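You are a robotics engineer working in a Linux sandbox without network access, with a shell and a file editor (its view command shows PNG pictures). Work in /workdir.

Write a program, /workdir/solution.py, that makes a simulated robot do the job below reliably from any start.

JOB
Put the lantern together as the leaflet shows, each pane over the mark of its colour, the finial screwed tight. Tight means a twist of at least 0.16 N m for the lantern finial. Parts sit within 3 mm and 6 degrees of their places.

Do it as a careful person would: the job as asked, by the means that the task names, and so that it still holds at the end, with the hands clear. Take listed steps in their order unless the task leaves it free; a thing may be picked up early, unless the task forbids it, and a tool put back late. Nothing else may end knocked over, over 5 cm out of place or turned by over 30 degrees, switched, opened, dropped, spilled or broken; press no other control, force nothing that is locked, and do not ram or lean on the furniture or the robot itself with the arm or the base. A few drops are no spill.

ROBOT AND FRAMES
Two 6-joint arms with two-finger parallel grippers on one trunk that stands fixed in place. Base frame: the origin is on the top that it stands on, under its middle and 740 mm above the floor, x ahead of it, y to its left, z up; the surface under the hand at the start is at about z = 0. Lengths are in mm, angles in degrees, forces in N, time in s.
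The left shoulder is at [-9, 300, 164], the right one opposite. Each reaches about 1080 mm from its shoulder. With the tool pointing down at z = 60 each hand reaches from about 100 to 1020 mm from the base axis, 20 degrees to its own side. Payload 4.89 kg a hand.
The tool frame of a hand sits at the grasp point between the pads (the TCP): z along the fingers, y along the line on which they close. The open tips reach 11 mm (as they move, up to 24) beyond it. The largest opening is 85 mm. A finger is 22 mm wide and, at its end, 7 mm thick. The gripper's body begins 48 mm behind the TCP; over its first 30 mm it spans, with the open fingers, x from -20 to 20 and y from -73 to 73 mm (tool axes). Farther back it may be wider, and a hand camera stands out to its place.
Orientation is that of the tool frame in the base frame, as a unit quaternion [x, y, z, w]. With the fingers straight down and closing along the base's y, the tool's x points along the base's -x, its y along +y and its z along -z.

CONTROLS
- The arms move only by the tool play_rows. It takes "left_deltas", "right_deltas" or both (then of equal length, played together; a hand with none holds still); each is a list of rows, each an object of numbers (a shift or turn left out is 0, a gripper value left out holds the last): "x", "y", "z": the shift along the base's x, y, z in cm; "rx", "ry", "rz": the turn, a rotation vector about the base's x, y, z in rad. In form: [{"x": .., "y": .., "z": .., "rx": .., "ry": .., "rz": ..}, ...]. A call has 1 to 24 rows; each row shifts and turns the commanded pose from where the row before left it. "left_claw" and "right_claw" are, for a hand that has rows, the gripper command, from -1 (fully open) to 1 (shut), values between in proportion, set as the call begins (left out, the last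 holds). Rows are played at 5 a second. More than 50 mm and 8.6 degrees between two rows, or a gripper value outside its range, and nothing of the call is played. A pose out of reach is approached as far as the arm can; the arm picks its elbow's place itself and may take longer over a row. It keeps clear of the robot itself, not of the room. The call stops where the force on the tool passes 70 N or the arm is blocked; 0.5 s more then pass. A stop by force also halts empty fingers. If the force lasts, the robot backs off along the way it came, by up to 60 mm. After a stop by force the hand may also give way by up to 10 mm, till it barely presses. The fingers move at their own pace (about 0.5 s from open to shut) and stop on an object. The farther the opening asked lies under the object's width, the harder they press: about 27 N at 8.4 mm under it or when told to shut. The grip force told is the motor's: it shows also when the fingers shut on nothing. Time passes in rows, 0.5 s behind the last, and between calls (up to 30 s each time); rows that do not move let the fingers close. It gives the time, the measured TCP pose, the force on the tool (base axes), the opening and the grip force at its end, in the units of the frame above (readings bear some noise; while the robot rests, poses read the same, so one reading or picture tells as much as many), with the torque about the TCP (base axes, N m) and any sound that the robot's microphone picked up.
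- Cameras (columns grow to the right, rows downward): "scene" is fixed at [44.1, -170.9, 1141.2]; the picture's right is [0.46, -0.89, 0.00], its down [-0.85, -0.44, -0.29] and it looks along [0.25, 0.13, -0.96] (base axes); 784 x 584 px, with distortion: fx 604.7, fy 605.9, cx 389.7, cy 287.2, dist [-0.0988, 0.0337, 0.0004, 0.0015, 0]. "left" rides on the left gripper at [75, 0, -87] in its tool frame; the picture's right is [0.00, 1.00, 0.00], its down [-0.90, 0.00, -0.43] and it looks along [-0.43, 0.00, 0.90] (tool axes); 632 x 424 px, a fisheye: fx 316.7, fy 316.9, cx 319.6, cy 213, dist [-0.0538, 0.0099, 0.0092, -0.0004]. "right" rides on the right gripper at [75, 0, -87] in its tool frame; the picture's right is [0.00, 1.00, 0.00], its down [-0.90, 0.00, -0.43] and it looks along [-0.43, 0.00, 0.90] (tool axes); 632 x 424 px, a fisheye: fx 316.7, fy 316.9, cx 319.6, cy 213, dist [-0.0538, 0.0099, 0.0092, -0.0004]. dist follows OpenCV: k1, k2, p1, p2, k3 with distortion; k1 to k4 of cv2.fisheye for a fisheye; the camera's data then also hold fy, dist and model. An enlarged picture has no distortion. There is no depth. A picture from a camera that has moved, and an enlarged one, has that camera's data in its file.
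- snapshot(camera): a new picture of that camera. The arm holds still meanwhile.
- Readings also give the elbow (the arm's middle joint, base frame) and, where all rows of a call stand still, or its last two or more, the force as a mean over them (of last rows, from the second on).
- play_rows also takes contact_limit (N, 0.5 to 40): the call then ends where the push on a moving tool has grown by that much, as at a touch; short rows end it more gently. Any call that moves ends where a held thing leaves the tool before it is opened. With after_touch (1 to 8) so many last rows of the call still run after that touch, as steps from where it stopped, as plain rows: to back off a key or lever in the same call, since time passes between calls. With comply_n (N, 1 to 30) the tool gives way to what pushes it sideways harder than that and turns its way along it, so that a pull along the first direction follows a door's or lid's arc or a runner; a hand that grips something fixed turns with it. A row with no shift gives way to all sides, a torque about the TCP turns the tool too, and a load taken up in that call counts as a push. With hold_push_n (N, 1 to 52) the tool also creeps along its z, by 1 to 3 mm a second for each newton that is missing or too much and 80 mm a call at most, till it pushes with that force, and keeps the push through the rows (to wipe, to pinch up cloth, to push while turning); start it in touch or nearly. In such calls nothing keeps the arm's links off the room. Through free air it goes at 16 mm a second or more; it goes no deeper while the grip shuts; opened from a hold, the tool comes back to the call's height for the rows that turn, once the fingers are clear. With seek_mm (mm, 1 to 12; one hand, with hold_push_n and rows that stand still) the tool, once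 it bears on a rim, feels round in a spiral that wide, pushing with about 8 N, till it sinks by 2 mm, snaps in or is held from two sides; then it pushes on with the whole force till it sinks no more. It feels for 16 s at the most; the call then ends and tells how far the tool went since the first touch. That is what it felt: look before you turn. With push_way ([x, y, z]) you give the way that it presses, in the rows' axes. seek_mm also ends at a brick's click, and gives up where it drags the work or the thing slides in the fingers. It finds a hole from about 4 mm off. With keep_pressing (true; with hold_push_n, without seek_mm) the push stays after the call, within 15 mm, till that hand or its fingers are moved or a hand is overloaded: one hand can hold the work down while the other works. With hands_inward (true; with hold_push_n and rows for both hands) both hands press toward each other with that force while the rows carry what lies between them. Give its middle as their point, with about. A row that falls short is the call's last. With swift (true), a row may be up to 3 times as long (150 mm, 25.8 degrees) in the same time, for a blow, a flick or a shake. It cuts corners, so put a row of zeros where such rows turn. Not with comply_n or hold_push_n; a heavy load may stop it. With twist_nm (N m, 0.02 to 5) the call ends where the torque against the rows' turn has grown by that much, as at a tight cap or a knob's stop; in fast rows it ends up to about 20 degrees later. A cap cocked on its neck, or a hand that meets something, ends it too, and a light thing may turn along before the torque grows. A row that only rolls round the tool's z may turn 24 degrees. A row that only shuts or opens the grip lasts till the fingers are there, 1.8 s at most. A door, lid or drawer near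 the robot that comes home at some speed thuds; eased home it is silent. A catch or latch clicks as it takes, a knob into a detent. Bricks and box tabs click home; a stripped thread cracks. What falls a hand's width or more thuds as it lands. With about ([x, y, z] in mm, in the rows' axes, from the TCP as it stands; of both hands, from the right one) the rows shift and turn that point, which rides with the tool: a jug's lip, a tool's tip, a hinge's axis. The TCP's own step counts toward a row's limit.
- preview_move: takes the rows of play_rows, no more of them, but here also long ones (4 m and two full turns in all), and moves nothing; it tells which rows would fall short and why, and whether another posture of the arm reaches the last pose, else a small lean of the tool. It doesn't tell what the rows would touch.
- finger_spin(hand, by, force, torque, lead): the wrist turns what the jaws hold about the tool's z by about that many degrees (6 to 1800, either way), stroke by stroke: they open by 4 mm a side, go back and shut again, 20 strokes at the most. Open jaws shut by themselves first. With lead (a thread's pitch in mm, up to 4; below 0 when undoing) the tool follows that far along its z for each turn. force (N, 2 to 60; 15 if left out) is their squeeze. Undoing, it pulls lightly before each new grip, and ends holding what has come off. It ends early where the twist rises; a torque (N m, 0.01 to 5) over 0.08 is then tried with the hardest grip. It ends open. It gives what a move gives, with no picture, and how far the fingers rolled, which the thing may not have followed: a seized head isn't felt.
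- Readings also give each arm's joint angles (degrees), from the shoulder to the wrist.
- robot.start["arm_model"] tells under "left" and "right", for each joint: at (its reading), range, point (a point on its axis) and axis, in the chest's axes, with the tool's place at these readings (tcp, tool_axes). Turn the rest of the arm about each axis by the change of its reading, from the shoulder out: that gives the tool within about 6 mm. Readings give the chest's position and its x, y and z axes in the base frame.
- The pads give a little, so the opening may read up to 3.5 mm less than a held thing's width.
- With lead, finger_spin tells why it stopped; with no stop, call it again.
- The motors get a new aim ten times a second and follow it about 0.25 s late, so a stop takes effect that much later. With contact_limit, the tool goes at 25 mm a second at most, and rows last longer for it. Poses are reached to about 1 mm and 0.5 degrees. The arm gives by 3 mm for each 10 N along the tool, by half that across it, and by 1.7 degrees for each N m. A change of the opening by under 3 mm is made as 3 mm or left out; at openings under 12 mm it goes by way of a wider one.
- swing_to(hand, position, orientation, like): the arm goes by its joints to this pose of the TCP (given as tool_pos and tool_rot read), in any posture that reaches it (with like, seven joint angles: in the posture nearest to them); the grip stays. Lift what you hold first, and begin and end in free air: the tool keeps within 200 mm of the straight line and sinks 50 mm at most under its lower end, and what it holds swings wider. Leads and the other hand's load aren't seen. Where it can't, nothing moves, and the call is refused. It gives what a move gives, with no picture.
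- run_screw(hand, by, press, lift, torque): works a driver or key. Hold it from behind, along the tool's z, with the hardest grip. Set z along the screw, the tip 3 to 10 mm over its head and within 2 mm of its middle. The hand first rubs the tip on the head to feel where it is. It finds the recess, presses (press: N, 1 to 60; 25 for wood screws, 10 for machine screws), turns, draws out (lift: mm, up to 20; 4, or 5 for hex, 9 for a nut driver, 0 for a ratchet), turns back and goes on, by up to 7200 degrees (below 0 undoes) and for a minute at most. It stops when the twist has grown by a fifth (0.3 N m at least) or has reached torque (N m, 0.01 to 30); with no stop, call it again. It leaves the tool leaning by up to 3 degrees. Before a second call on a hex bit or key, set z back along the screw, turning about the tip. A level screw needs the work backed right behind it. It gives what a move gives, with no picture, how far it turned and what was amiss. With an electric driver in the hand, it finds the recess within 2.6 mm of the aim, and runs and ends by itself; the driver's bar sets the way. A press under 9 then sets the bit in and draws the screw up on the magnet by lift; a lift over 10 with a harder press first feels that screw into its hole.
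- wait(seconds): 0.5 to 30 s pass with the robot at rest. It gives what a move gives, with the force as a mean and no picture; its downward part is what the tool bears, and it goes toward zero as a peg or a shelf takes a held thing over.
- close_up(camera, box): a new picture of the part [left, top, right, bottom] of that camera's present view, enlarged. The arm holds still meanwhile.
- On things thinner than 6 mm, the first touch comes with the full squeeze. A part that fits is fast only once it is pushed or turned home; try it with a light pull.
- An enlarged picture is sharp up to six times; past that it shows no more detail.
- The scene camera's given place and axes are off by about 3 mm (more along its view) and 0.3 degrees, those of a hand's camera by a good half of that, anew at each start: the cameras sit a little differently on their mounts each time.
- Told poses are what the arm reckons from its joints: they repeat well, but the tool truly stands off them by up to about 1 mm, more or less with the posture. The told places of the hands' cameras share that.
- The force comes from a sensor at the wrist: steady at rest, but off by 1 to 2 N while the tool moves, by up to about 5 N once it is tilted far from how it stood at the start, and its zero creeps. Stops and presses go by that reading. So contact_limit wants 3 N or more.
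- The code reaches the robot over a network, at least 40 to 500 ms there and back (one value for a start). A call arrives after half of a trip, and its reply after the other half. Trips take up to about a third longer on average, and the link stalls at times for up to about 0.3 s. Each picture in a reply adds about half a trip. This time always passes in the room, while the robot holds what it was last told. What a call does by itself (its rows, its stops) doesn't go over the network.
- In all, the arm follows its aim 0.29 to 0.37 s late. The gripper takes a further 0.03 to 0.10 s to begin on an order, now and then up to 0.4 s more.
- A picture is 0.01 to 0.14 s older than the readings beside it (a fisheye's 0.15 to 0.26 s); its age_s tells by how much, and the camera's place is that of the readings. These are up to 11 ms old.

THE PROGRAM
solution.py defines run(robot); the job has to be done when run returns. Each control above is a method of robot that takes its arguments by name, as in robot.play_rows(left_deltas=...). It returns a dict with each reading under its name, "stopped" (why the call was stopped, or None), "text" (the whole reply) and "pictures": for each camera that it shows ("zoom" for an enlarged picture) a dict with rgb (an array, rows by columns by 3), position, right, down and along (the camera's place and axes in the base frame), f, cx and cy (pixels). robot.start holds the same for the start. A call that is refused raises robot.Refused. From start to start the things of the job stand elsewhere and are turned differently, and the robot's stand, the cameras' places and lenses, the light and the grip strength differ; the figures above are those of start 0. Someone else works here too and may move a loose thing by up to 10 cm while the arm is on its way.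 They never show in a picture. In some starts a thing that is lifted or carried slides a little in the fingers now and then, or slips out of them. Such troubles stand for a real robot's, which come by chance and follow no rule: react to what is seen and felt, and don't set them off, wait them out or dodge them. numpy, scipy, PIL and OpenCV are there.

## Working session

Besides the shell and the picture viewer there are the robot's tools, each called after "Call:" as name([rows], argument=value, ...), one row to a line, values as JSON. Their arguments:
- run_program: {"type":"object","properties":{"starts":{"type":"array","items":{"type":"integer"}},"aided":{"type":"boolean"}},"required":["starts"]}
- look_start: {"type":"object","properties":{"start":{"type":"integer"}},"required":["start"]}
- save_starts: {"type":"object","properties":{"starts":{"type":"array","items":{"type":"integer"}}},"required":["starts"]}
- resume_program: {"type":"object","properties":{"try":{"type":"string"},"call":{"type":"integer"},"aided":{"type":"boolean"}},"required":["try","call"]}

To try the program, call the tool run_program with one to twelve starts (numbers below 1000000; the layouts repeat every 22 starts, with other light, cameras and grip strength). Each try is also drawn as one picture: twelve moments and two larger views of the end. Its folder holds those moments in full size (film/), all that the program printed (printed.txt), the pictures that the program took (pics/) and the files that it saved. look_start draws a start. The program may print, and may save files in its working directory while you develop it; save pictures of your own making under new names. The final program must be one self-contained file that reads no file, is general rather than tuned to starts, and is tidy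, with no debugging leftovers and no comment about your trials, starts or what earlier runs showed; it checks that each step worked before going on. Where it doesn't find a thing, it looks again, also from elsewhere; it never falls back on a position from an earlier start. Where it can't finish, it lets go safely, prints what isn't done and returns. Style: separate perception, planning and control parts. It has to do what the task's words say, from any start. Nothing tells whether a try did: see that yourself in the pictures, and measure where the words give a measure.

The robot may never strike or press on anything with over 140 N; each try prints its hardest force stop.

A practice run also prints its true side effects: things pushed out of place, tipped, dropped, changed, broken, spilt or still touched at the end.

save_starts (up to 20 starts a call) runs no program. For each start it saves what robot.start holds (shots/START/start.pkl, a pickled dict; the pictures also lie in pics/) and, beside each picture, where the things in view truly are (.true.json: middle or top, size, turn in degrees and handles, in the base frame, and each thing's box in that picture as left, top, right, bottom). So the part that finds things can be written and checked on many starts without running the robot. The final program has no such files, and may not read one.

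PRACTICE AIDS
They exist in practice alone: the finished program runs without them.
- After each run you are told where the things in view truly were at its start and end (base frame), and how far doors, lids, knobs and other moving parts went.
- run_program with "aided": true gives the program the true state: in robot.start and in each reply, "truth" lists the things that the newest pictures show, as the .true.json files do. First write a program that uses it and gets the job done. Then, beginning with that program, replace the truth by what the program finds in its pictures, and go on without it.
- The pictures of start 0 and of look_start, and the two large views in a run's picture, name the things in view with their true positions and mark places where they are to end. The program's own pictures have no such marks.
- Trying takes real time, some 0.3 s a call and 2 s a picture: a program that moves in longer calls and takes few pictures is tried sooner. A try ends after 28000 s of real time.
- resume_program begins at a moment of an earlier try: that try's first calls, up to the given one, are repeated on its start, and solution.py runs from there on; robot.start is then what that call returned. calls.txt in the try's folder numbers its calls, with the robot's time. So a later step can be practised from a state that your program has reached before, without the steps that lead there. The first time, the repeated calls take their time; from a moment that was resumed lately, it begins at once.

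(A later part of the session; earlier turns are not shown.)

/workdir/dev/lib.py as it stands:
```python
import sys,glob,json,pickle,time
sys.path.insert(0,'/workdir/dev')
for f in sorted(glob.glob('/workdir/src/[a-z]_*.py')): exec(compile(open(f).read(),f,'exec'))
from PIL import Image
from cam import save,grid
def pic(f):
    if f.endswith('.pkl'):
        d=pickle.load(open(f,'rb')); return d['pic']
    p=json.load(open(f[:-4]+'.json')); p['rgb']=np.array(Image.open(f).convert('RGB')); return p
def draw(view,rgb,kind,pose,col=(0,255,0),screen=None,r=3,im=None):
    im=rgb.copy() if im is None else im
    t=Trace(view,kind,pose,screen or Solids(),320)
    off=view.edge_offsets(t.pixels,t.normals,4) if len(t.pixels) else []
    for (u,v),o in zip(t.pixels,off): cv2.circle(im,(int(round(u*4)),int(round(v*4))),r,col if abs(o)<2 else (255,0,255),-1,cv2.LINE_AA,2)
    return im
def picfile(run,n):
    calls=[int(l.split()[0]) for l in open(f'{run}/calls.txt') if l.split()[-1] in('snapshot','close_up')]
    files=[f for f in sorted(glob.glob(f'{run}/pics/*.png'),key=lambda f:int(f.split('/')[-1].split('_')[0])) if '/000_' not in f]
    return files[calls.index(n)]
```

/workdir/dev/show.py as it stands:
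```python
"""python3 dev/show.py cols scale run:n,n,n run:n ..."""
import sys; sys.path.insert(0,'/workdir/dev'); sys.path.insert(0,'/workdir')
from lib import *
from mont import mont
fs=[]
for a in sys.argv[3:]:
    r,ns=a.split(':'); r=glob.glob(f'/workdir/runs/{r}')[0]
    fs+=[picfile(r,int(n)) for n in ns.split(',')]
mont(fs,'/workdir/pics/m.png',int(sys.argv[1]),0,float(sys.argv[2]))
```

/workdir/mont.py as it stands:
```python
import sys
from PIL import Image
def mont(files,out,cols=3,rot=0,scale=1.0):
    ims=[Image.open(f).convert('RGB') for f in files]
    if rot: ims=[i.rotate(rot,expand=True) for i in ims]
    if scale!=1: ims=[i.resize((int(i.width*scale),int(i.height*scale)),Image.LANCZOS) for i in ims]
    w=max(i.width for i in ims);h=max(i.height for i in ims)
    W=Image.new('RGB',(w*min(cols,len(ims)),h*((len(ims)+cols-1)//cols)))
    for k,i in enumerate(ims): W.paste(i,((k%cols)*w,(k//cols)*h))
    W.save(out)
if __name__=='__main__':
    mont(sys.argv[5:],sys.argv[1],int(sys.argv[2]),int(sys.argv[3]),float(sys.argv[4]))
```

Call:
run_program(starts=[1,4,5,7,8,9,11,12,13,14], aided=true)

```text
start 1: the program did not end by itself; ended at 37 s after 28 calls; force stops 0; side effects: none; picture: runs/026_start1/film.png
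truly, at the start (base frame, mm): lantern frame middle [188.0, -96.0, 58.0], turned 95.0 degrees; lantern pane middle [202.0, -342.0, 58.0], turned -8.0 degrees; lantern pane middle [189.0, 106.0, 58.0], turned 3.0 degrees; lantern roof middle [272.0, 370.0, 61.0], turned 97.0 degrees; lantern pane middle [191.0, 58.0, 58.0], turned 3.0 degrees; lantern pane middle [208.0, -295.0, 58.0], turned -8.0 degrees; lantern candle middle [309.0, -133.0, 36.0], turned -14.0 degrees; lantern pane middle [186.0, 154.0, 58.0], turned 3.0 degrees; lantern pane middle [196.0, -390.0, 58.0], turned -8.0 degrees; lantern pane middle [184.0, 202.0, 58.0], turned 3.0 degrees; candle cup middle [328.0, -290.0, 15.0], turned -146.0 degrees; lantern pane middle [189.0, -437.0, 58.0], turned -8.0 degrees; lantern finial middle [326.0, -610.0, 13.0], turned 41.0 degrees; leaflet middle [549.0, -13.0, 133.0], turned -102.0 degrees
truly, at the end (base frame, mm): lantern frame middle [188.0, -96.0, 58.0], turned 95.0 degrees; lantern pane middle [202.0, -342.0, 58.0], turned -8.0 degrees; lantern pane middle [189.0, 106.0, 58.0], turned 3.0 degrees; lantern roof middle [272.0, 370.0, 61.0], turned 97.0 degrees; lantern pane middle [191.0, 58.0, 58.0], turned 3.0 degrees; lantern pane middle [208.0, -295.0, 58.0], turned -8.0 degrees; lantern candle middle [309.0, -133.0, 36.0], turned -14.0 degrees; lantern pane middle [186.0, 154.0, 58.0], turned 3.0 degrees; lantern pane middle [196.0, -390.0, 58.0], turned -8.0 degrees; lantern pane middle [184.0, 202.0, 58.0], turned 3.0 degrees; candle cup middle [328.0, -290.0, 15.0], turned -146.0 degrees; lantern dome middle [38.0, -544.0, 17.0], turned 40.0 degrees; lantern pane middle [189.0, -437.0, 58.0], turned -8.0 degrees; lantern finial middle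 [326.0, -610.0, 13.0], turned 41.0 degrees; pane holder middle [188.0, 130.0, 14.0], turned -87.0 degrees

start 4: the program ran to its end; ended at 1572 s after 445 calls; force stops 0; side effects: none; picture: runs/026_start4/film.png
truly, at the start (base frame, mm): lantern frame middle [304.0, -140.0, 58.0], turned 58.0 degrees; lantern pane middle [324.0, -355.0, 58.0], turned 28.0 degrees; lantern pane middle [288.0, 61.0, 58.0], turned -7.0 degrees; lantern roof middle [355.0, 335.0, 61.0], turned 87.0 degrees; lantern pane middle [282.0, 13.0, 58.0], turned -7.0 degrees; lantern pane middle [302.0, -313.0, 58.0], turned 28.0 degrees; lantern candle middle [196.0, -361.0, 36.0], turned 25.0 degrees; lantern pane middle [294.0, 108.0, 58.0], turned -7.0 degrees; lantern pane middle [347.0, -397.0, 58.0], turned 28.0 degrees; lantern pane middle [300.0, 156.0, 58.0], turned -7.0 degrees; candle cup middle [187.0, -581.0, 15.0], turned 129.0 degrees; lantern dome middle [472.0, -647.0, 17.0], turned 51.0 degrees; lantern pane middle [369.0, -440.0, 58.0], turned 28.0 degrees; lantern finial middle [258.0, -634.0, 13.0], turned -7.0 degrees; leaflet middle [585.0, -106.0, 133.0], turned -93.0 degrees; pane holder middle [336.0, -376.0, 14.0], turned -62.0 degrees
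truly, at the end (base frame, mm): lantern frame middle [304.0, -140.0, 58.0], turned 58.0 degrees; lantern pane middle [252.0, -107.0, 70.0], turned 58.0 degrees; lantern pane middle [291.0, -80.0, 70.0], turned 13.0 degrees; lantern roof middle [304.0, -140.0, 168.0], turned 56.0 degrees; lantern pane middle [357.0, -174.0, 70.0], turned 58.0 degrees; lantern pane middle [244.0, -154.0, 70.0], turned 103.0 degrees; lantern candle middle [305.0, -140.0, 65.0], turned 42.0 degrees; lantern pane middle [337.0, -87.0, 70.0], turned -32.0 degrees; lantern pane middle [318.0, -200.0, 70.0], turned 13.0 degrees; lantern pane middle [365.0, -126.0, 70.0], turned -77.0 degrees; candle cup middle [304.0, -140.0, 39.0], turned -107.0 degrees; lantern dome middle [304.0, -140.0, 199.0], turned 124.0 degrees; lantern pane middle [271.0, -192.0, 70.0], turned -32.0 degrees; lantern finial middle [304.0, -140.0, 235.0], turned 162.0 degrees; pane holder middle [336.0, -376.0, 14.0], turned -62.0 degrees
green pane: it slipped out of the fingers

start 5: the simulator could not run this start; take another

start 7: the simulator could not run this start; take another

start 8: the simulator could not run this start; take another

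start 9: the program ran to its end; ended at 1379 s after 400 calls; force stops 0; side effects: none; picture: runs/026_start9/film.png
truly, at the start (base frame, mm): lantern frame middle [343.0, -117.0, 58.0], turned -8.0 degrees; lantern pane middle [280.0, -299.0, 58.0], turned -4.0 degrees; lantern pane middle [332.0, 78.0, 58.0], turned 12.0 degrees; lantern roof middle [350.0, 364.0, 61.0], turned -94.0 degrees; lantern pane middle [342.0, 31.0, 58.0], turned 12.0 degrees; lantern pane middle [283.0, -251.0, 58.0], turned -4.0 degrees; lantern candle middle [455.0, -266.0, 36.0], turned 150.0 degrees; lantern pane middle [322.0, 125.0, 58.0], turned 12.0 degrees; lantern pane middle [277.0, -347.0, 58.0], turned -4.0 degrees; lantern pane middle [312.0, 172.0, 58.0], turned 12.0 degrees; candle cup middle [368.0, -331.0, 15.0], turned -6.0 degrees; lantern dome middle [183.0, -211.0, 17.0], turned -103.0 degrees; lantern pane middle [274.0, -395.0, 58.0], turned -4.0 degrees; lantern finial middle [300.0, -448.0, 13.0], turned 88.0 degrees; leaflet middle [639.0, -108.0, 133.0], turned -97.0 degrees; pane holder middle [327.0, 101.0, 14.0], turned -78.0 degrees
truly, at the end (base frame, mm): lantern frame middle [343.0, -118.0, 58.0], turned -8.0 degrees; lantern pane middle [335.0, -180.0, 70.0], turned -8.0 degrees; lantern pane middle [392.0, -79.0, 70.0], turned -53.0 degrees; lantern roof middle [343.0, -118.0, 168.0], turned -141.0 degrees; lantern pane middle [352.0, -56.0, 70.0], turned -8.0 degrees; lantern pane middle [381.0, -166.0, 70.0], turned 37.0 degrees; lantern candle middle [343.0, -117.0, 65.0], turned -176.0 degrees; lantern pane middle [404.0, -125.0, 70.0], turned 82.0 degrees; lantern pane middle [293.0, -156.0, 70.0], turned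 -53.0 degrees; lantern pane middle [305.0, -68.0, 70.0], turned 37.0 degrees; candle cup middle [343.0, -118.0, 39.0], turned 32.0 degrees; lantern dome middle [343.0, -118.0, 199.0], turned -79.0 degrees; lantern pane middle [281.0, -110.0, 70.0], turned -98.0 degrees; lantern finial middle [343.0, -118.0, 235.0], turned -163.0 degrees; pane holder middle [279.0, -323.0, 14.0], turned -94.0 degrees
red pane: it is not where it was

start 11: the simulator could not run this start; take another

start 12: the simulator could not run this start; take another

start 13: the program ran to its end; ended at 1420 s after 424 calls; force stops 0; side effects: none; picture: runs/026_start13/film.png
truly, at the start (base frame, mm): lantern frame middle [257.0, 118.0, 58.0], turned 95.0 degrees; lantern pane middle [230.0, -68.0, 58.0], turned 0.0 degrees; lantern pane middle [302.0, 337.0, 58.0], turned -17.0 degrees; lantern roof middle [300.0, 623.0, 61.0], turned -24.0 degrees; lantern pane middle [288.0, 291.0, 58.0], turned -17.0 degrees; lantern pane middle [231.0, -20.0, 58.0], turned 0.0 degrees; lantern candle middle [373.0, -248.0, 36.0], turned 125.0 degrees; lantern pane middle [316.0, 383.0, 58.0], turned -17.0 degrees; lantern pane middle [230.0, -116.0, 58.0], turned 0.0 degrees; lantern pane middle [331.0, 428.0, 58.0], turned -17.0 degrees; candle cup middle [175.0, -337.0, 15.0], turned 118.0 degrees; lantern dome middle [256.0, -236.0, 17.0], turned 96.0 degrees; lantern pane middle [230.0, -164.0, 58.0], turned 0.0 degrees; lantern finial middle [75.0, -161.0, 13.0], turned 122.0 degrees; leaflet middle [518.0, 67.0, 133.0], turned -85.0 degrees; pane holder middle [230.0, -92.0, 14.0], turned -90.0 degrees
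truly, at the end (base frame, mm): lantern frame middle [257.0, 118.0, 58.0], turned 95.0 degrees; lantern pane middle [319.0, 122.0, 70.0], turned -85.0 degrees; lantern roof middle [257.0, 118.0, 168.0], turned -131.0 degrees; lantern pane middle [304.0, 78.0, 70.0], turned 50.0 degrees; lantern dome middle [257.0, 117.0, 199.0], turned 98.0 degrees; lantern pane middle [262.0, 56.0, 70.0], turned 5.0 degrees; lantern finial middle [257.0, 118.0, 235.0], turned 30.0 degrees; pane holder middle [309.0, 360.0, 14.0], turned -107.0 degrees
red pane: it is not where it was
red pane: it is not where it was
finial: the fingers met something on the way down
finial: it slipped out of the fingers

start 14: the simulator could not run this start; take another
```

```bash
cd /workdir; python3 dev/rev.py runs/026_* | cut -c1-150 > /tmp/rev.txt; wc /tmp/rev.txt; grep -v 'in_hand\|measure\|search' /tmp/rev.txt | head -150
```

```text
  48  455 3115 /tmp/rev.txt



===== runs/026_start13 [424] END t=2297
[92]   !_fetch Setback it is not where it was
[111]   sink h4.8 red pane
[116]   !_fetch Setback it is not where it was
[131]   sink h91.6 red pane
[328]   sink h54.4 finial
[341]   sink h29.2 finial
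[348]   sink h3.1 finial
[359]   !_fetch Setback the fingers met something on the way down
[383]   !slide Setback it slipped out of the fingers
[383]   !_fetch Setback it slipped out of the fingers
[47]cup:l [68]candle:l [90]red:l [92]red:l [114]red:l [116]red:l [142]yellow:l [164]yellow:l [184]green:r [205]green:l [226]blue:r [250]blue:l [272]ro

===== runs/026_start4 [445] END t=2372
[266]   !slide Setback it slipped out of the fingers
[266]   !_fetch Setback it slipped out of the fingers
[87]cup:r15~ [102]cup:r [121]candle:l [142]red:r [167]red:r [187]yellow:r [238]yellow:r [259]green:r [266]green:l [300]green:r [320]blue:r [341]blue:r



===== runs/026_start9 [400] END t=2291
[138]   sink h5.4 red pane
[143]   !_fetch Setback it is not where it was
[184]   sink h5.3 yellow pane
[230]   sink h12.7 green pane
[253]   sink h12.4 green pane
[392]   sink h2.5 finial
[80]cup:r [99]candle:r [119]red:r [141]red:r [143]red:l [165]yellow:l [187]yellow:r [209]green:r [233]green:l [256]blue:r [280]blue:l [302]roof:l [325
```

```bash
cd /workdir; ls runs/026_*/ | head -80 | tr '\n' ' '; echo; for s in 1 5 7; do tail -n 3 runs/026_start$s/printed.txt runs/026_start$s/log.txt | cut -c1-150; done; free -m; dmesg 2>/dev/null | tail -5; cat /sys/fs/cgroup/memory.events 2>/dev/null; df -h /workdir | tail -1; cat /tmp/rev.txt | grep 'in_hand\|measure\|search'
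```

```text
runs/026_start1/: calls.txt dump.pkl film film.png log.txt pics printed.txt solution.py  runs/026_start11/: dump.pkl log.txt pics printed.txt solution.py  runs/026_start12/: dump.pkl log.txt pics printed.txt solution.py  runs/026_start13/: calls.txt dump.pkl film film.png log.txt pics printed.txt solution.py  runs/026_start14/: dump.pkl log.txt pics printed.txt solution.py  runs/026_start4/: calls.txt dump.pkl film film.png log.txt pics printed.txt solution.py  runs/026_start5/: dump.pkl log.txt pics printed.txt solution.py  runs/026_start7/: dump.pkl log.txt pics printed.txt solution.py  runs/026_start8/: dump.pkl log.txt pics printed.txt solution.py  runs/026_start9/: calls.txt dump.pkl film film.png log.txt pics printed.txt 
==> runs/026_start1/printed.txt <==

==> runs/026_start1/log.txt <==
[25]     slot red pane [187.8, 58.4, 57.3] yaw-177.3 lean0.2 s0.61 p0.66 v0.76 m47 GOOD pic25 err[-3.2, 0.4, -0.7] T(yaw3 tilt0)
[26]   search rack [411.3, -806.7, 14.0] yaw90.2 lean0.0 s0.33 p0.86 v1.00 m-117 bad pic26 err[223.3, -936.7, -0.0] T(yaw-87 tilt0)
[27]   search rack [199.2, -369.1, 13.7] yaw172.5 lean0.0 s0.68 p0.75 v1.00 m292 GOOD pic27 err[11.2, -499.1, -0.3] T(yaw-87 tilt0)
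==> runs/026_start5/printed.txt <==

==> runs/026_start5/log.txt <==
[20]   search leaflet [9.0, 101.5, 132.5] yaw-90.0 lean0.0 s0.00 p0.94 v0.00 m-0 bad pic20
[20]   search leaflet [43.5, -241.0, 132.5] yaw-55.0 lean0.0 s0.00 p0.17 v0.00 m-0 bad pic20
[21]   search rack [335.0, -118.0, 14.1] yaw169.4 lean0.0 s0.93 p0.95 v0.58 m392 GOOD pic21 err[-1.0, -0.0, 0.1] T(yaw-101 tilt0)
==> runs/026_start7/printed.txt <==

==> runs/026_start7/log.txt <==
[26]   search cup [623.2, -515.5, 18.0] yaw-160.5 lean90.0 s0.70 p0.88 v1.00 m235 GOOD pic26 err[134.2, -506.5, 3.0] T(yaw-163 tilt0)
[28]   search frame [238.7, 172.5, 58.7] yaw94.4 lean0.0 s0.98 p0.99 v1.00 m580 GOOD pic28 err[-4.3, -1.5, 0.7] T(yaw-86 tilt0)
[28]   measure frame [238.7, 172.5, 58.7] yaw94.4 lean0.0 s0.98 p0.99 v1.00 m580 GOOD pic28 err[-4.3, -1.5, 0.7] T(yaw-86 tilt0)
               total        used        free      shared  buff/cache   available
Mem:            3984         327        3687          13         187        3656
Swap:              0           0           0
/dev/vda        252G  2.6G   79G   4% /
===== runs/026_start1 [27]   search rack [199.2, -369.1, 13.7] yaw172.5 lean0.0 s0.68 p0.75 v1.00 m292
===== runs/026_start11 [24]   search leaflet [19.0, 184.3, 132.5] yaw97.9 lean0.0 s0.18 p0.36 v0.46 m-7
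===== runs/026_start12 [8]   search frame [229.7, -154.5, 57.7] yaw12.8 lean0.0 s0.95 p1.00 v0.81 m536 
[47] survey done; bad searches 8
[287]   in_hand d[0.2, 0.3, -8.3, 0.1, -0.2, 0.6] roof [256.8, 117.2, 229.1] yaw-40.0 lean0.2 s0.75 p0.98 v0.78 m374 GOOD pic287 err[-0.2, 0.2, 0.1] T
[383]   STOP play_rows stopped in row 7 (left hand): the held thing left the tool; the commanded pose is now the measured one None
[396]   in_hand d[2.5, 0.5, -1.6, 0.2, -0.4, -0.0] finial [389.8, -82.5, 88.4] yaw-119.9 lean0.5 s0.87 p0.96 v0.91 m94 GOOD pic396 err[-1.2, -2.5, -0.
===== runs/026_start14 [23]   search frame [203.6, -7.4, 58.0] yaw-178.5 lean0.0 s0.97 p0.87 v0.75 m420
[87] survey done; bad searches 33
[97]   in_hand d[0.9, 0.4, -2.6, -0.1, -3.4, 0.0] cup [529.8, -500.5, 81.7] yaw164.8 lean3.2 s0.96 p1.00 v0.88 m190 GOOD pic97 err[0.8, -0.5, -0.3] T(
[266]   STOP play_rows stopped in row 5 (right hand): the held thing left the tool; the commanded pose is now the measured one None
[377]   in_hand d[0.8, -0.6, -6.4, -0.0, -0.4, 1.8] roof [304.8, -140.9, 231.6] yaw14.4 lean0.3 s0.73 p0.92 v0.79 m342 GOOD pic377 err[-0.2, -0.9, -0.
[416]   in_hand d[1.4, 0.8, -0.9, -0.2, -0.1, 0.2] finial [470.4, -661.4, 89.5] yaw-119.8 lean0.2 s0.91 p0.97 v0.95 m109 GOOD pic416 err[-0.6, -2.4, -
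===== runs/026_start5 [21]   search rack [335.0, -118.0, 14.1] yaw169.4 lean0.0 s0.93 p0.95 v0.58 m392
===== runs/026_start7 [28]   measure frame [238.7, 172.5, 58.7] yaw94.4 lean0.0 s0.98 p0.99 v1.00 m580
===== runs/026_start8 [30]   search finial [466.4, 358.3, 13.0] yaw8.5 lean90.0 s0.43 p0.59 v0.55 m6 b
[80] survey done; bad searches 26
```

```bash
cd /workdir; for s in 5 11 7 4; do echo == $s; grep -v 'slot' runs/026_start$s/log.txt | awk '/SURVEY/{exit} {print}' | sed 's/ lean0.0//; s/ pic[0-9]*//; s/search //' | cut -c1-110; done
```

```text
== 5
[6]   leaflet [848.8, 884.1, 132.5] yaw-5.4 s0.35 p0.97 v0.67 m-61 bad
[6]   leaflet [808.6, -691.1, 132.4] yaw-175.5 s0.37 p0.64 v0.64 m-21 bad
[6]   leaflet [856.5, 872.4, 132.6] yaw-5.5 s0.35 p0.89 v0.83 m-70 bad
[6]   leaflet [803.0, -104.0, 132.5] yaw-30.0 s0.00 p0.80 v0.00 m-0 bad
[7]   roof [361.5, 526.5, 60.5] yaw36.6 s0.80 p0.87 v0.88 m646 GOOD err[-1.5, -0.5, -0.5] T(yaw-8 tilt0)
[8]   frame [285.3, 85.7, 58.2] yaw85.4 s0.98 p0.96 v0.81 m535 GOOD err[-1.7, 0.7, 0.2] T(yaw-95 tilt0)
[9]   rack [421.2, 844.8, 14.0] yaw0.1 s0.45 p0.98 v1.00 m133 bad
[10]   rack [500.4, 900.0, 14.0] yaw-179.5 s0.43 p0.96 v1.00 m67 bad
[11]   rack [333.8, -118.4, 14.0] yaw169.4 s0.76 p0.92 v1.00 m472 GOOD
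[13]   rack [421.2, 844.7, 14.0] yaw0.0 s0.45 p0.99 v1.00 m134 bad
[14]   rack [500.5, 899.9, 14.0] yaw-179.4 s0.45 p0.97 v1.00 m99 bad
[15]   rack [333.8, -118.4, 14.0] yaw169.4 s0.94 p1.00 v0.78 m594 GOOD
[16]   rack [415.2, -665.1, 14.0] yaw179.2 s0.39 p0.90 v1.00 m-19 bad
[20]   leaflet [202.8, 550.4, 132.5] yaw-0.1 s0.49 p0.46 v0.65 m62 bad
[20]   leaflet [607.4, 186.6, 132.5] yaw-81.5 s0.91 p0.67 v0.37 m247 GOOD
[20]   leaflet [9.0, 101.5, 132.5] yaw-90.0 s0.00 p0.94 v0.00 m-0 bad
[20]   leaflet [43.5, -241.0, 132.5] yaw-55.0 s0.00 p0.17 v0.00 m-0 bad
[21]   rack [335.0, -118.0, 14.1] yaw169.4 s0.93 p0.95 v0.58 m392 GOOD err[-1.0, -0.0, 0.1] T(yaw-101 tilt0)
== 11
[6]   leaflet [903.0, 804.5, 132.5] yaw60.0 s0.00 p0.99 v0.00 m-0 bad
[6]   leaflet [903.0, -802.5, 132.5] yaw125.0 s0.00 p0.72 v0.00 m-0 bad
[6]   leaflet [657.2, 108.3, 132.6] yaw173.9 s0.40 p0.81 v0.90 m3 bad
[6]   leaflet [903.6, 307.7, 132.5] yaw-83.9 s0.17 p0.82 v0.95 m-345 bad
[7]   roof [312.7, 407.2, 60.5] yaw28.3 s0.18 p1.00 v0.70 m-311 bad err[11.7, -2.8, -0.5] T(yaw-62 tilt0)
[8]   roof [342.9, -8.3, 60.4] yaw14.0 s0.21 p0.69 v0.94 m-290 bad err[41.9, -418.3, -0.6] T(yaw-62 tilt0)
[9]   roof [346.8, 17.5, 60.5] yaw9.6 s0.26 p0.66 v0.95 m-195 bad err[45.8, -392.5, -0.5] T(yaw-62 tilt0)
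[10]   roof [504.6, -153.8, 60.5] yaw13.3 s0.08 p0.19 v0.94 m-143 bad err[203.6, -563.8, -0.5] T(yaw-62 tilt0)
[11]   frame [349.7, 416.8, 58.0] yaw179.5 s0.13 p0.00 v0.93 m-58 bad err[5.7, 413.8, -0.0] T(yaw99 tilt0)
[12]   frame [344.6, 2.6, 58.2] yaw99.5 s0.94 p0.96 v0.74 m605 GOOD err[0.6, -0.4, 0.2] T(yaw99 tilt0)
[13]   rack [488.8, 784.4, 14.0] yaw-180.0 s0.28 p0.77 v1.00 m-202 bad
[14]   rack [308.0, 403.9, 14.0] yaw167.5 s0.15 p0.77 v0.90 m-381 bad
[15]   rack [494.1, -806.8, 14.0] yaw-0.1 s0.38 p0.87 v1.00 m-29 bad
[16]   rack [494.2, -806.7, 14.0] yaw-180.0 s0.38 p0.85 v1.00 m-40 bad
[17]   rack [434.0, 743.7, 14.0] yaw89.9 s0.34 p0.83 v1.00 m-107 bad
[18]   rack [308.6, 404.2, 14.1] yaw167.9 s0.14 p0.78 v0.92 m-409 bad
[19]   rack [494.0, -806.9, 14.0] yaw180.0 s0.40 p0.90 v1.00 m0 bad
[20]   rack [494.3, -806.7, 14.0] yaw-179.9 s0.35 p0.83 v1.00 m-90 bad
[24]   leaflet [100.8, 630.8, 132.5] yaw-6.2 s0.14 p0.39 v0.64 m-154 bad
[24]   leaflet [19.0, 184.3, 132.5] yaw97.9 s0.18 p0.36 v0.46 m-71 bad
== 7
[6]   leaflet [865.5, 796.0, 132.5] yaw60.0 s0.00 p0.97 v0.00 m-0 bad err[335.5, 473.0, -0.5] T(yaw-93 tilt0)
[6]   leaflet [909.1, 47.5, 132.6] yaw-89.7 s0.35 p0.84 v0.80 m-64 bad err[379.1, -275.5, -0.4] T(yaw-93 tilt0
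[6]   leaflet [534.8, 313.7, 132.5] yaw-89.8 s0.44 p0.74 v1.00 m57 bad err[4.8, -9.3, -0.5] T(yaw-93 tilt0)
[6]   leaflet [532.9, 316.3, 132.6] yaw-93.5 s0.73 p0.80 v0.91 m417 GOOD err[2.9, -6.7, -0.4] T(yaw-93 tilt0)
[7]   roof [194.1, 650.1, 60.4] yaw-5.8 s0.79 p0.89 v0.92 m827 GOOD err[1.1, -3.9, -0.6] T(yaw84 tilt0)
[8]   frame [243.8, 172.4, 58.0] yaw94.4 s0.98 p0.97 v0.76 m510 GOOD err[0.8, -1.6, -0.0] T(yaw-86 tilt0)
[9]   rack [279.6, -22.4, 13.9] yaw-2.9 s0.77 p0.92 v1.00 m487 GOOD
[11]   rack [279.7, -22.4, 13.9] yaw-2.9 s0.94 p1.00 v0.75 m582 GOOD
[12]   rack [507.9, -582.9, 14.0] yaw115.4 s0.07 p0.68 v1.00 m-394 bad
[13]   rack [393.0, -608.2, 14.1] yaw179.9 s0.40 p0.94 v1.00 m0 bad
[14]   rack [681.7, -894.7, 14.0] yaw90.2 s0.21 p0.88 v1.00 m-388 bad
[19]   rack [189.9, 380.7, 14.2] yaw164.1 s0.77 p0.92 v1.00 m455 GOOD err[-89.1, 401.7, 0.2] T(yaw-93 tilt0)
[21]   dome [413.4, -213.0, 17.1] yaw0.2 s0.78 p1.00 v1.00 m167 GOOD err[-2.6, -7.0, 0.1] T(yaw170 tilt0)
[22]   candle [320.3, -248.1, 33.1] yaw-5.0 s0.89 p0.94 v1.00 m251 GOOD err[-3.7, -10.1, -0.4] T(yaw141 tilt0)
[23]   finial [85.5, -3.4, 12.8] yaw-123.5 lean90.0 s0.66 p0.99 v1.00 m67 GOOD err[0.5, -1.4, -0.2] T(yaw-136 
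[24]   cup [448.5, -201.3, 18.0] yaw178.8 lean90.0 s0.22 p1.00 v0.74 m-66 bad err[-40.5, -192.3, 3.0] T(yaw-16
[25]   cup [322.1, -241.9, 18.0] yaw178.7 lean90.0 s0.66 p1.00 v0.91 m121 GOOD err[-166.9, -232.9, 3.0] T(yaw-
[26]   cup [623.2, -515.5, 18.0] yaw-160.5 lean90.0 s0.70 p0.88 v1.00 m235 GOOD err[134.2, -506.5, 3.0] T(yaw-
[28]   frame [238.7, 172.5, 58.7] yaw94.4 s0.98 p0.99 v1.00 m580 GOOD err[-4.3, -1.5, 0.7] T(yaw-86 tilt0)
[28]   measure frame [238.7, 172.5, 58.7] yaw94.4 s0.98 p0.99 v1.00 m580 GOOD err[-4.3, -1.5, 0.7] T(yaw-86 ti
== 4
[6]   leaflet [841.7, -945.5, 132.5] yaw-179.8 s0.34 p0.87 v0.69 m-66 bad
[6]   leaflet [799.7, 636.8, 132.5] yaw-2.3 s0.33 p0.83 v0.65 m-69 bad
[6]   leaflet [863.8, -934.7, 132.5] yaw-179.8 s0.29 p0.85 v0.63 m-112 bad
[6]   leaflet [728.0, -379.5, 132.5] yaw-30.0 s0.00 p0.86 v0.00 m-0 bad
[7]   roof [353.6, 335.0, 60.7] yaw41.9 s0.83 p0.97 v0.95 m651 GOOD err[-1.4, -0.0, -0.3] T(yaw87 tilt0)
[8]   frame [302.9, -138.0, 57.9] yaw57.7 s0.96 p0.99 v0.77 m560 GOOD err[-1.1, 2.0, -0.1] T(yaw58 tilt0)
[9]   rack [471.0, -824.3, 13.9] yaw90.4 s0.29 p0.87 v1.00 m-233 bad
[10]   rack [437.1, 662.5, 14.1] yaw-180.0 s0.37 p0.88 v1.00 m-66 bad
[11]   rack [331.5, -367.4, 14.0] yaw28.4 s0.28 p0.62 v0.98 m-175 bad
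[12]   rack [289.7, 85.7, 13.7] yaw172.8 s0.80 p0.91 v1.00 m614 GOOD
[14]   rack [447.8, -824.5, 14.0] yaw90.3 s0.29 p0.95 v1.00 m-258 bad
[15]   rack [437.0, 597.1, 14.0] yaw179.9 s0.26 p0.63 v1.00 m-189 bad
[16]   rack [335.1, -368.7, 14.1] yaw24.4 s0.28 p0.61 v0.99 m-173 bad
[17]   rack [289.7, 85.7, 13.8] yaw172.8 s0.93 p1.00 v0.76 m669 GOOD
[21]   leaflet [817.3, 356.9, 132.5] yaw-126.4 s0.51 p0.61 v0.63 m52 GOOD
[21]   leaflet [64.0, -634.0, 132.5] yaw-105.0 s0.00 p0.81 v0.00 m-0 bad
[21]   leaflet [584.7, -112.4, 132.5] yaw-94.9 s0.51 p0.69 v0.71 m100 GOOD
[21]   leaflet [73.0, 171.4, 132.5] yaw-75.5 s0.24 p0.77 v0.55 m-90 bad
[22]   rack [333.4, -378.0, 14.4] yaw28.2 s0.77 p0.96 v1.00 m450 GOOD err[-2.6, -2.0, 0.4] T(yaw-62 tilt0)
[24]   dome [470.0, -648.2, 17.0] yaw0.5 s0.73 p0.95 v1.00 m123 GOOD err[-2.0, -1.2, 0.0] T(yaw51 tilt0)
[25]   candle [102.0, -195.0, 33.0] yaw0.0 s0.00 p0.00 v0.00 m-0 bad err[-94.0, 166.0, -0.5] T(yaw25 tilt0)
[26]   candle [63.9, -287.0, 13.0] yaw-100.1 lean90.0 s0.02 p0.97 v0.75 m-177 bad err[-132.6, 71.6, -23.0] T(y
[27]   candle [16.5, -157.0, 13.0] yaw-89.8 lean90.0 s0.00 p1.00 v0.88 m-175 bad err[-179.4, 201.5, -23.0] T(y
[28]   candle [113.3, -711.9, 13.0] yaw-90.3 lean90.0 s0.01 p1.00 v0.88 m-162 bad err[-82.7, -353.4, -23.0] T(
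[29]   finial [256.3, -636.9, 12.8] yaw6.0 lean90.0 s0.67 p0.80 v1.00 m64 GOOD err[-1.7, -2.9, -0.2] T(yaw-7 t
[30]   cup [184.4, -584.2, 15.1] yaw-0.0 s0.76 p0.99 v1.00 m157 GOOD err[-2.6, -3.2, 0.1] T(yaw129 tilt0)
[36]   candle [53.1, 261.5, 13.0] yaw128.7 lean90.0 s0.01 p1.00 v0.89 m-125 bad err[-144.5, 624.4, -23.0] T(ya
[37]   candle [60.6, 128.2, 13.0] yaw130.1 lean90.0 s0.01 p1.00 v0.90 m-137 bad err[-137.0, 491.1, -23.0] T(ya
[38]   candle [31.7, 64.8, 13.0] yaw177.5 lean90.0 s0.17 p1.00 v0.88 m-95 bad err[-166.8, 425.9, -23.0] T(yaw2
[39]   candle [97.9, -790.8, 13.0] yaw-98.3 lean90.0 s0.07 p1.00 v0.89 m-89 bad err[-98.5, -432.3, -23.0] T(ya
[46]   candle [194.4, -129.7, 13.0] yaw122.9 lean90.0 s0.19 p0.99 v0.74 m-50 bad err[-2.9, 233.4, -23.0] T(yaw
[47]   candle [66.7, 219.0, 13.0] yaw-109.9 lean90.0 s0.01 p1.00 v0.96 m-130 bad err[-130.1, 577.7, -23.0] T(y
[48]   candle [101.5, -287.5, 13.0] yaw-118.2 lean90.0 s0.06 p1.00 v0.89 m-89 bad err[-95.7, 71.3, -23.0] T(ya
[49]   candle [62.0, 150.0, 13.0] yaw150.0 lean90.0 s0.00 p1.00 v0.88 m-115 bad err[-136.2, 512.2, -23.0] T(ya
[52]   measure frame [303.4, -139.1, 57.7] yaw57.6 s0.94 p1.00 v0.98 m434 GOOD err[-0.6, 0.9, -0.3] T(yaw58 ti
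[56]   measure frame [303.7, -138.9, 57.6] yaw57.6 s0.97 p1.00 v0.97 m545 GOOD err[-0.3, 1.1, -0.4] T(yaw58 ti
[58]   measure frame [303.7, -139.0, 57.6] yaw57.7 s0.97 p1.00 v0.98 m556 GOOD err[-0.3, 1.0, -0.4] T(yaw58 ti
[58] calibration [0.07, -0.02, -0.97, -0.03, -0.03, -0.01] [303.5, -139.0, -0.0]
[61]   measure frame [305.6, -141.9, 58.2] yaw57.7 s0.97 p1.00 v0.99 m552 GOOD err[1.6, -1.9, 0.2] T(yaw58 til
[64]   frame [302.6, -138.2, 58.8] yaw57.7 s0.99 p0.97 v0.98 m570 GOOD err[-1.4, 1.8, 0.8] T(yaw58 tilt0)
[64]   measure frame [302.6, -138.2, 58.8] yaw57.7 s0.99 p0.97 v0.98 m570 GOOD err[-1.4, 1.8, 0.8] T(yaw58 til
[68]   measure frame [305.8, -138.7, 58.9] yaw57.7 s0.95 p1.00 v0.99 m454 GOOD err[1.8, 1.3, 0.9] T(yaw58 tilt
[68] calibration [1.19, 0.68, 2.15, -0.1, 0.06, -0.01] [304.1, -140.1, 0.1]
[72]   candle [93.2, -745.5, 13.0] yaw-81.3 lean90.0 s0.06 p1.00 v0.89 m-126 bad err[-102.4, -387.0, -23.0] T(
[73]   candle [120.8, -670.0, 13.0] yaw-62.5 lean90.0 s0.04 p1.00 v0.93 m-120 bad err[-74.1, -311.2, -23.0] T(
[74]   candle [772.6, -879.6, 13.0] yaw0.7 lean90.0 s0.36 p1.00 v0.89 m-11 bad err[579.1, -518.6, -23.0] T(yaw
[75]   candle [507.7, 65.6, 13.0] yaw-92.9 lean90.0 s0.55 p0.92 v0.70 m57 GOOD err[311.6, 424.1, -23.0] T(yaw2
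[79]   candle [150.5, -728.8, 13.0] yaw146.9 lean90.0 s0.02 p1.00 v0.95 m-104 bad err[-47.6, -366.4, -23.0] T(
[80]   candle [145.3, -550.0, 13.0] yaw135.8 lean90.0 s0.06 p1.00 v0.78 m-74 bad err[-52.4, -187.2, -23.0] T(y
[81]   candle [118.7, -656.7, 13.0] yaw-67.5 lean90.0 s0.04 p1.00 v0.78 m-75 bad err[-76.4, -298.0, -23.0] T(y
[82]   candle [212.6, -797.1, 13.0] yaw-101.5 lean90.0 s0.06 p1.00 v0.88 m-105 bad err[16.1, -438.5, -23.0] T(
[85]   candle [18.3, -179.1, 13.0] yaw70.6 lean90.0 s0.01 p1.00 v0.80 m-92 bad err[-176.9, 184.3, -23.0] T(yaw
[86]   candle [42.0, -246.0, 13.0] yaw-70.0 lean90.0 s0.00 p0.00 v0.22 m-5 bad err[-153.1, 112.7, -23.0] T(yaw
[87]   candle [195.0, -361.7, 33.1] yaw4.9 s0.86 p1.00 v1.00 m114 GOOD err[-1.0, -0.7, -0.4] T(yaw25 tilt0)
```

```bash
cd /workdir; sed -n '/PICK finial/,$p' runs/026_start13/log.txt | grep -v 'slide off' | sed 's/ pic[0-9]*//' | cut -c1-150
```

```text
[314] PICK finial left at [76.0, -160.0, 13.0] tilt90 cost-8 q[75.0, 27.0, 107.0, 134.0, 90.0, 5.0] t=1661
[317]   search finial [75.8, -161.1, 12.2] yaw112.1 lean90.0 s0.74 p1.00 v1.00 m78 GOOD err[0.8, -0.1, -0.8] T(yaw122 tilt90)
[317]   measure finial [75.8, -161.1, 12.2] yaw112.1 lean90.0 s0.74 p1.00 v1.00 m78 GOOD err[0.8, -0.1, -0.8] T(yaw122 tilt90)
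[320]     feel left touched=False off[0.2, -0.3, -0.3] F[-1.2, -0.5, 0.2]
[321]   grip 0 -> 25.6
[322] PUT final=False [500.0, -77.0, 13.0] lean90 cost-12 q[36.0, 34.0, 96.0, 129.0, 90.0, -24.0]
[324]   in_hand d[1.2, 0.3, -0.5, 0.0, -1.3, 0.0] finial [490.4, -61.1, 82.0] yaw120.1 lean89.1 s0.85 p0.93 v0.82 m92 GOOD err[0.4, -0.1, -2.0] T(yaw5
[326]     feel left touched=True off[-0.2, 0.4, 42.0] F[-0.8, 0.0, -1.2]
[327]     feel left touched=True off[-1.1, 0.2, 58.1] F[-0.9, -0.4, -1.1]
[328]     feel left touched=True off[0.8, -0.5, 57.4] F[-1.4, -0.8, -1.3]
[328]   sink h54.4 finial
[329]   in_hand d[0.8, 0.0, -0.8, 0.0, -1.3, -0.0] finial [490.1, -60.5, 67.8] yaw120.2 lean90.2 s0.86 p0.92 v0.83 m94 GOOD err[0.1, -0.5, -1.2] T(yaw
[331]     feel left touched=False off[-0.4, 0.4, 0.0] F[-0.9, 0.1, -1.0]
[332]     feel left touched=True off[-0.9, 0.2, 55.8] F[-0.8, -0.6, -1.5]
[333]     feel left touched=True off[0.6, 0.0, 53.2] F[-1.0, -0.6, -1.7]
[334]     feel left touched=True off[-0.1, 0.1, 49.7] F[-1.2, 0.2, -1.0]
[335]     feel left touched=True off[-0.2, -0.1, 48.0] F[-0.5, -0.2, -1.0]
[336]     feel left touched=True off[0.7, 0.2, 44.8] F[-1.3, 0.4, -1.4]
[337]     feel left touched=True off[-0.7, -0.4, 40.8] F[-0.9, -0.1, -0.5]
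[338]     feel left touched=True off[0.3, 0.3, 38.6] F[-0.5, 0.4, -1.2]
[339]     feel left touched=True off[-0.2, -0.2, 35.0] F[-0.2, 0.0, -0.5]
[340]     feel left touched=True off[-0.2, -0.2, 33.0] F[-0.6, 0.0, -0.5]
[341]     feel left touched=True off[-0.1, 0.6, 32.2] F[-1.5, 0.3, -0.6]
[341]   sink h29.2 finial
[343]     feel left touched=False off[-0.8, -0.2, 0.3] F[-1.2, 0.5, -1.1]
[344]     feel left touched=True off[-1.0, 0.2, 20.3] F[-0.7, 0.5, -1.5]
[345]     feel left touched=True off[-0.5, 0.0, 15.7] F[-1.1, -0.3, -1.2]
[346]     feel left touched=True off[0.7, 0.1, 11.0] F[-1.1, -0.5, -0.7]
[347]     feel left touched=True off[-0.3, -0.3, 7.5] F[-0.7, -0.2, -0.6]
[348]     feel left touched=True off[-0.2, 0.0, 6.1] F[-1.2, -0.2, -0.8]
[348]   sink h3.1 finial
[349]   grip 35.0 -> 34.4
[350] PICK finial right at [490.0, -60.0, 13.0] tilt50 cost12 q[42.0, 33.0, 104.0, 127.0, 129.0, 106.0] t=1777
[355]   search finial [489.5, -58.7, 12.4] yaw120.4 lean90.0 s0.74 p0.93 v0.89 m85 GOOD err[-0.5, 0.3, -0.6] T(yaw30 tilt90)
[355]   measure finial [489.5, -58.7, 12.4] yaw120.4 lean90.0 s0.74 p0.93 v0.89 m85 GOOD err[-0.5, 0.3, -0.6] T(yaw30 tilt90)
[358]     feel right touched=True off[-0.3, 0.1, 7.8] F[0.6, -1.7, -0.1]
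[359]   !_fetch Setback the fingers met something on the way down
[359] PICK finial right at [489.0, -59.0, 12.0] tilt50 cost11 q[43.0, 33.0, 105.0, 128.0, 129.0, 106.0] t=1812
[361]   search finial [489.5, -58.5, 12.3] yaw120.4 lean90.0 s0.76 p0.91 v0.89 m88 GOOD err[-0.5, 0.5, -0.7] T(yaw30 tilt90)
[361]   measure finial [489.5, -58.5, 12.3] yaw120.4 lean90.0 s0.76 p0.91 v0.89 m88 GOOD err[-0.5, 0.5, -0.7] T(yaw30 tilt90)
[364]     feel right touched=False off[-0.0, 0.5, 0.6] F[-0.8, -1.5, 2.4]
[365]   grip 0 -> 25.2
[366] PUT final=False [390.0, -60.0, 0.0] lean0 cost16 q[18.0, 33.0, 99.0, 88.0, 66.0, 23.0]
[368]   in_hand d[0.7, -0.1, -1.2, 0.1, -0.2, -0.0] finial [389.5, -59.5, 89.0] yaw164.7 lean0.5 s0.81 p0.93 v0.88 m98 GOOD err[-1.5, 0.5, 0.0] T(yaw1
[370]     feel right touched=False off[0.2, 0.3, 0.9] F[0.7, 0.1, 0.1]
[371]     feel right touched=True off[0.3, 0.3, 2.5] F[0.7, 0.3, 0.8]
[371]   sink h-0.5 finial
[372]   grip 35.0 -> 35.3
[373] PICK finial left at [390.0, -60.0, 20.0] tilt0 cost-11 q[42.0, 26.0, 108.0, 135.0, 90.0, -3.0] t=1863
[378]   search finial [391.8, -60.0, 19.5] yaw-1.8 lean0.0 s0.79 p0.94 v0.93 m98 GOOD err[0.8, -0.0, -0.5] T(yaw1 tilt0)
[378]   measure finial [391.8, -60.0, 19.5] yaw-1.8 lean0.0 s0.79 p0.94 v0.93 m98 GOOD err[0.8, -0.0, -0.5] T(yaw1 tilt0)
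[381]     feel left touched=False off[-0.5, -0.2, 0.8] F[-1.0, 0.0, -0.9]
[382]   grip 0 -> 26.0
[383]   STOP play_rows stopped in row 7 (left hand): the held thing left the tool; the commanded pose is now the measured one None
[383]   !slide Setback it slipped out of the fingers
[383]   !_fetch Setback it slipped out of the fingers
[387]   search finial [384.3, -98.0, 12.8] yaw-106.0 lean90.0 s0.69 p0.87 v1.00 m65 GOOD err[0.3, -0.0, -0.2] T(yaw-16 tilt90)
[387] PICK finial left at [384.0, -98.0, 13.0] tilt40 cost19 q[59.0, 50.0, 70.0, 81.0, 124.0, -35.0] t=1901
[389]   search finial [383.8, -97.9, 12.2] yaw-106.0 lean90.0 s0.66 p0.99 v1.00 m59 GOOD err[-0.2, 0.1, -0.8] T(yaw-16 tilt90)
[389]   measure finial [383.8, -97.9, 12.2] yaw-106.0 lean90.0 s0.66 p0.99 v1.00 m59 GOOD err[-0.2, 0.1, -0.8] T(yaw-16 tilt90)
[392]     feel left touched=False off[-0.1, 0.1, -0.1] F[1.7, 0.4, 5.2]
[393]   grip 0 -> 25.2
[394] PUT final=False [390.0, -80.0, 0.0] lean0 cost15 q[26.0, 28.0, 116.0, 142.0, 50.0, -95.0]
[396]   in_hand d[2.5, 0.5, -1.6, 0.2, -0.4, -0.0] finial [389.8, -82.5, 88.4] yaw-119.9 lean0.5 s0.87 p0.96 v0.91 m94 GOOD err[-1.2, -2.5, -0.6] T(ya
[398]     feel left touched=False off[-0.3, -0.5, -0.3] F[-1.4, 0.6, -4.8]
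[399]     feel left touched=True off[-0.1, -0.2, 2.0] F[-1.8, 0.5, -3.1]
[399]   sink h-1.0 finial
[400]   grip 35.0 -> 35.3
[401] PICK finial left at [390.0, -80.0, 20.0] tilt0 cost-11 q[44.0, 28.0, 106.0, 134.0, 90.0, -61.0] t=1943
[403]   search finial [391.0, -78.2, 19.5] yaw-1.8 lean0.0 s0.80 p1.00 v0.94 m106 GOOD err[-0.0, -0.2, -0.5] T(yaw-15 tilt0)
[403]   measure finial [391.0, -78.2, 19.5] yaw-1.8 lean0.0 s0.80 p1.00 v0.94 m106 GOOD err[-0.0, -0.2, -0.5] T(yaw-15 tilt0)
[406]     feel left touched=False off[-0.3, 0.6, 1.0] F[-0.4, -0.5, -0.9]
[407]   grip 0 -> 26.0
[408] PUT final=True [257.0, 117.0, 216.0] lean0 cost-2 q[35.0, -20.0, 122.0, 101.0, 90.0, -20.0]
[411]   measure roof [257.4, 116.9, 167.6] yaw-40.4 lean0.0 s0.92 p1.00 v0.64 m455 GOOD err[0.4, -0.1, -0.4] T(yaw-130 tilt0)
[412]   in_hand d[1.0, 0.1, -0.4, 0.0, -1.3, 0.0] finial [257.2, 116.7, 304.5] yaw-55.1 lean1.4 s0.75 p0.82 v0.77 m69 GOOD err[0.2, -0.3, -0.5] T(yaw4
[414]     feel left touched=False off[0.2, -0.3, 1.1] F[-0.8, -0.4, -0.6]
[416]     feel left touched=True off[0.3, -0.1, 2.4] F[-0.6, -0.2, -0.4]
[416]   sink h-0.6 finial
[417]   spin False z247.8 rolled 900.0 T[0.09, -0.13, 0.0] None
[418]   spin False z244.4 rolled 900.0 T[-0.12, -0.02, -0.01] None
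[419]   STOP finger_spin the twist at the wrist rose to the torque asked for None
[419]   spin True z242.5 rolled 401.0 T[-0.05, -0.01, -0.01] the twist at the wrist rose to the torque asked for
[420]   grip 35.0 -> 34.9
[422]   confirm d[-0.5, 0.3, -0.4] finial [256.9, 117.2, 235.2] yaw-55.4 lean1.0 s0.80 p0.91 v0.94 m99 GOOD err[-0.1, -0.8, 0.2] T(yaw30 tilt0)
[424] END t=2297
```

```bash
cd /workdir; grep 'leaflet' runs/026_start13/log.txt | cut -c1-400; for d in runs/02[346]_*; do grep -o 'SURVEY.*' $d/log.txt | grep -o 'leaflet [^;]*' | tr '\n' ' '; echo $d; done; python3 dev/show.py 2 1 026_start13:5,6 026_start4:5,6
```

```text
[6]   search leaflet [810.4, 920.4, 132.5] yaw-6.9 lean0.0 s0.28 p0.81 v0.88 m-160 bad pic6
[6]   search leaflet [643.8, 786.5, 132.5] yaw-170.5 lean0.0 s0.20 p0.75 v1.00 m-213 bad pic5
[6]   search leaflet [752.1, 392.4, 132.5] yaw-145.4 lean0.0 s0.51 p0.84 v0.61 m68 GOOD pic6
[6]   search leaflet [725.5, -79.9, 132.5] yaw-4.7 lean0.0 s0.35 p0.79 v0.92 m-52 bad pic6
[47] SURVEY leaflet [749.0, 392.0]; roof [300.0, 623.0]; frame [256.0, 118.0]; rack [229.0, -91.0]; red pane [229.0, -19.0]; red pane [229.0, -67.0]; blue pane [228.0, -115.0]; green pane [228.0, -163.0]; rack [309.0, 360.0]; red pane [331.0, 429.0]; yellow pane [317.0, 383.0]; green pane [302.0, 337.0]; blue pane [288.0, 291.0]; dome [255.0, -235.0]; candle [374.0, -250.0]; finial [76.0, -160.0];
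leaflet [605.0, 308.0] runs/023_start6
leaflet [626.0, -108.0] runs/024_start0
leaflet [564.0, -18.0] runs/024_start1
leaflet [533.0, -101.0] runs/024_start2
leaflet [649.0, -33.0] runs/024_start3
runs/026_start1
runs/026_start11
runs/026_start12
leaflet [749.0, 392.0] runs/026_start13
runs/026_start14
leaflet [586.0, -111.0] runs/026_start4
runs/026_start5
runs/026_start7
runs/026_start8
leaflet [639.0, -108.0] runs/026_start9
```

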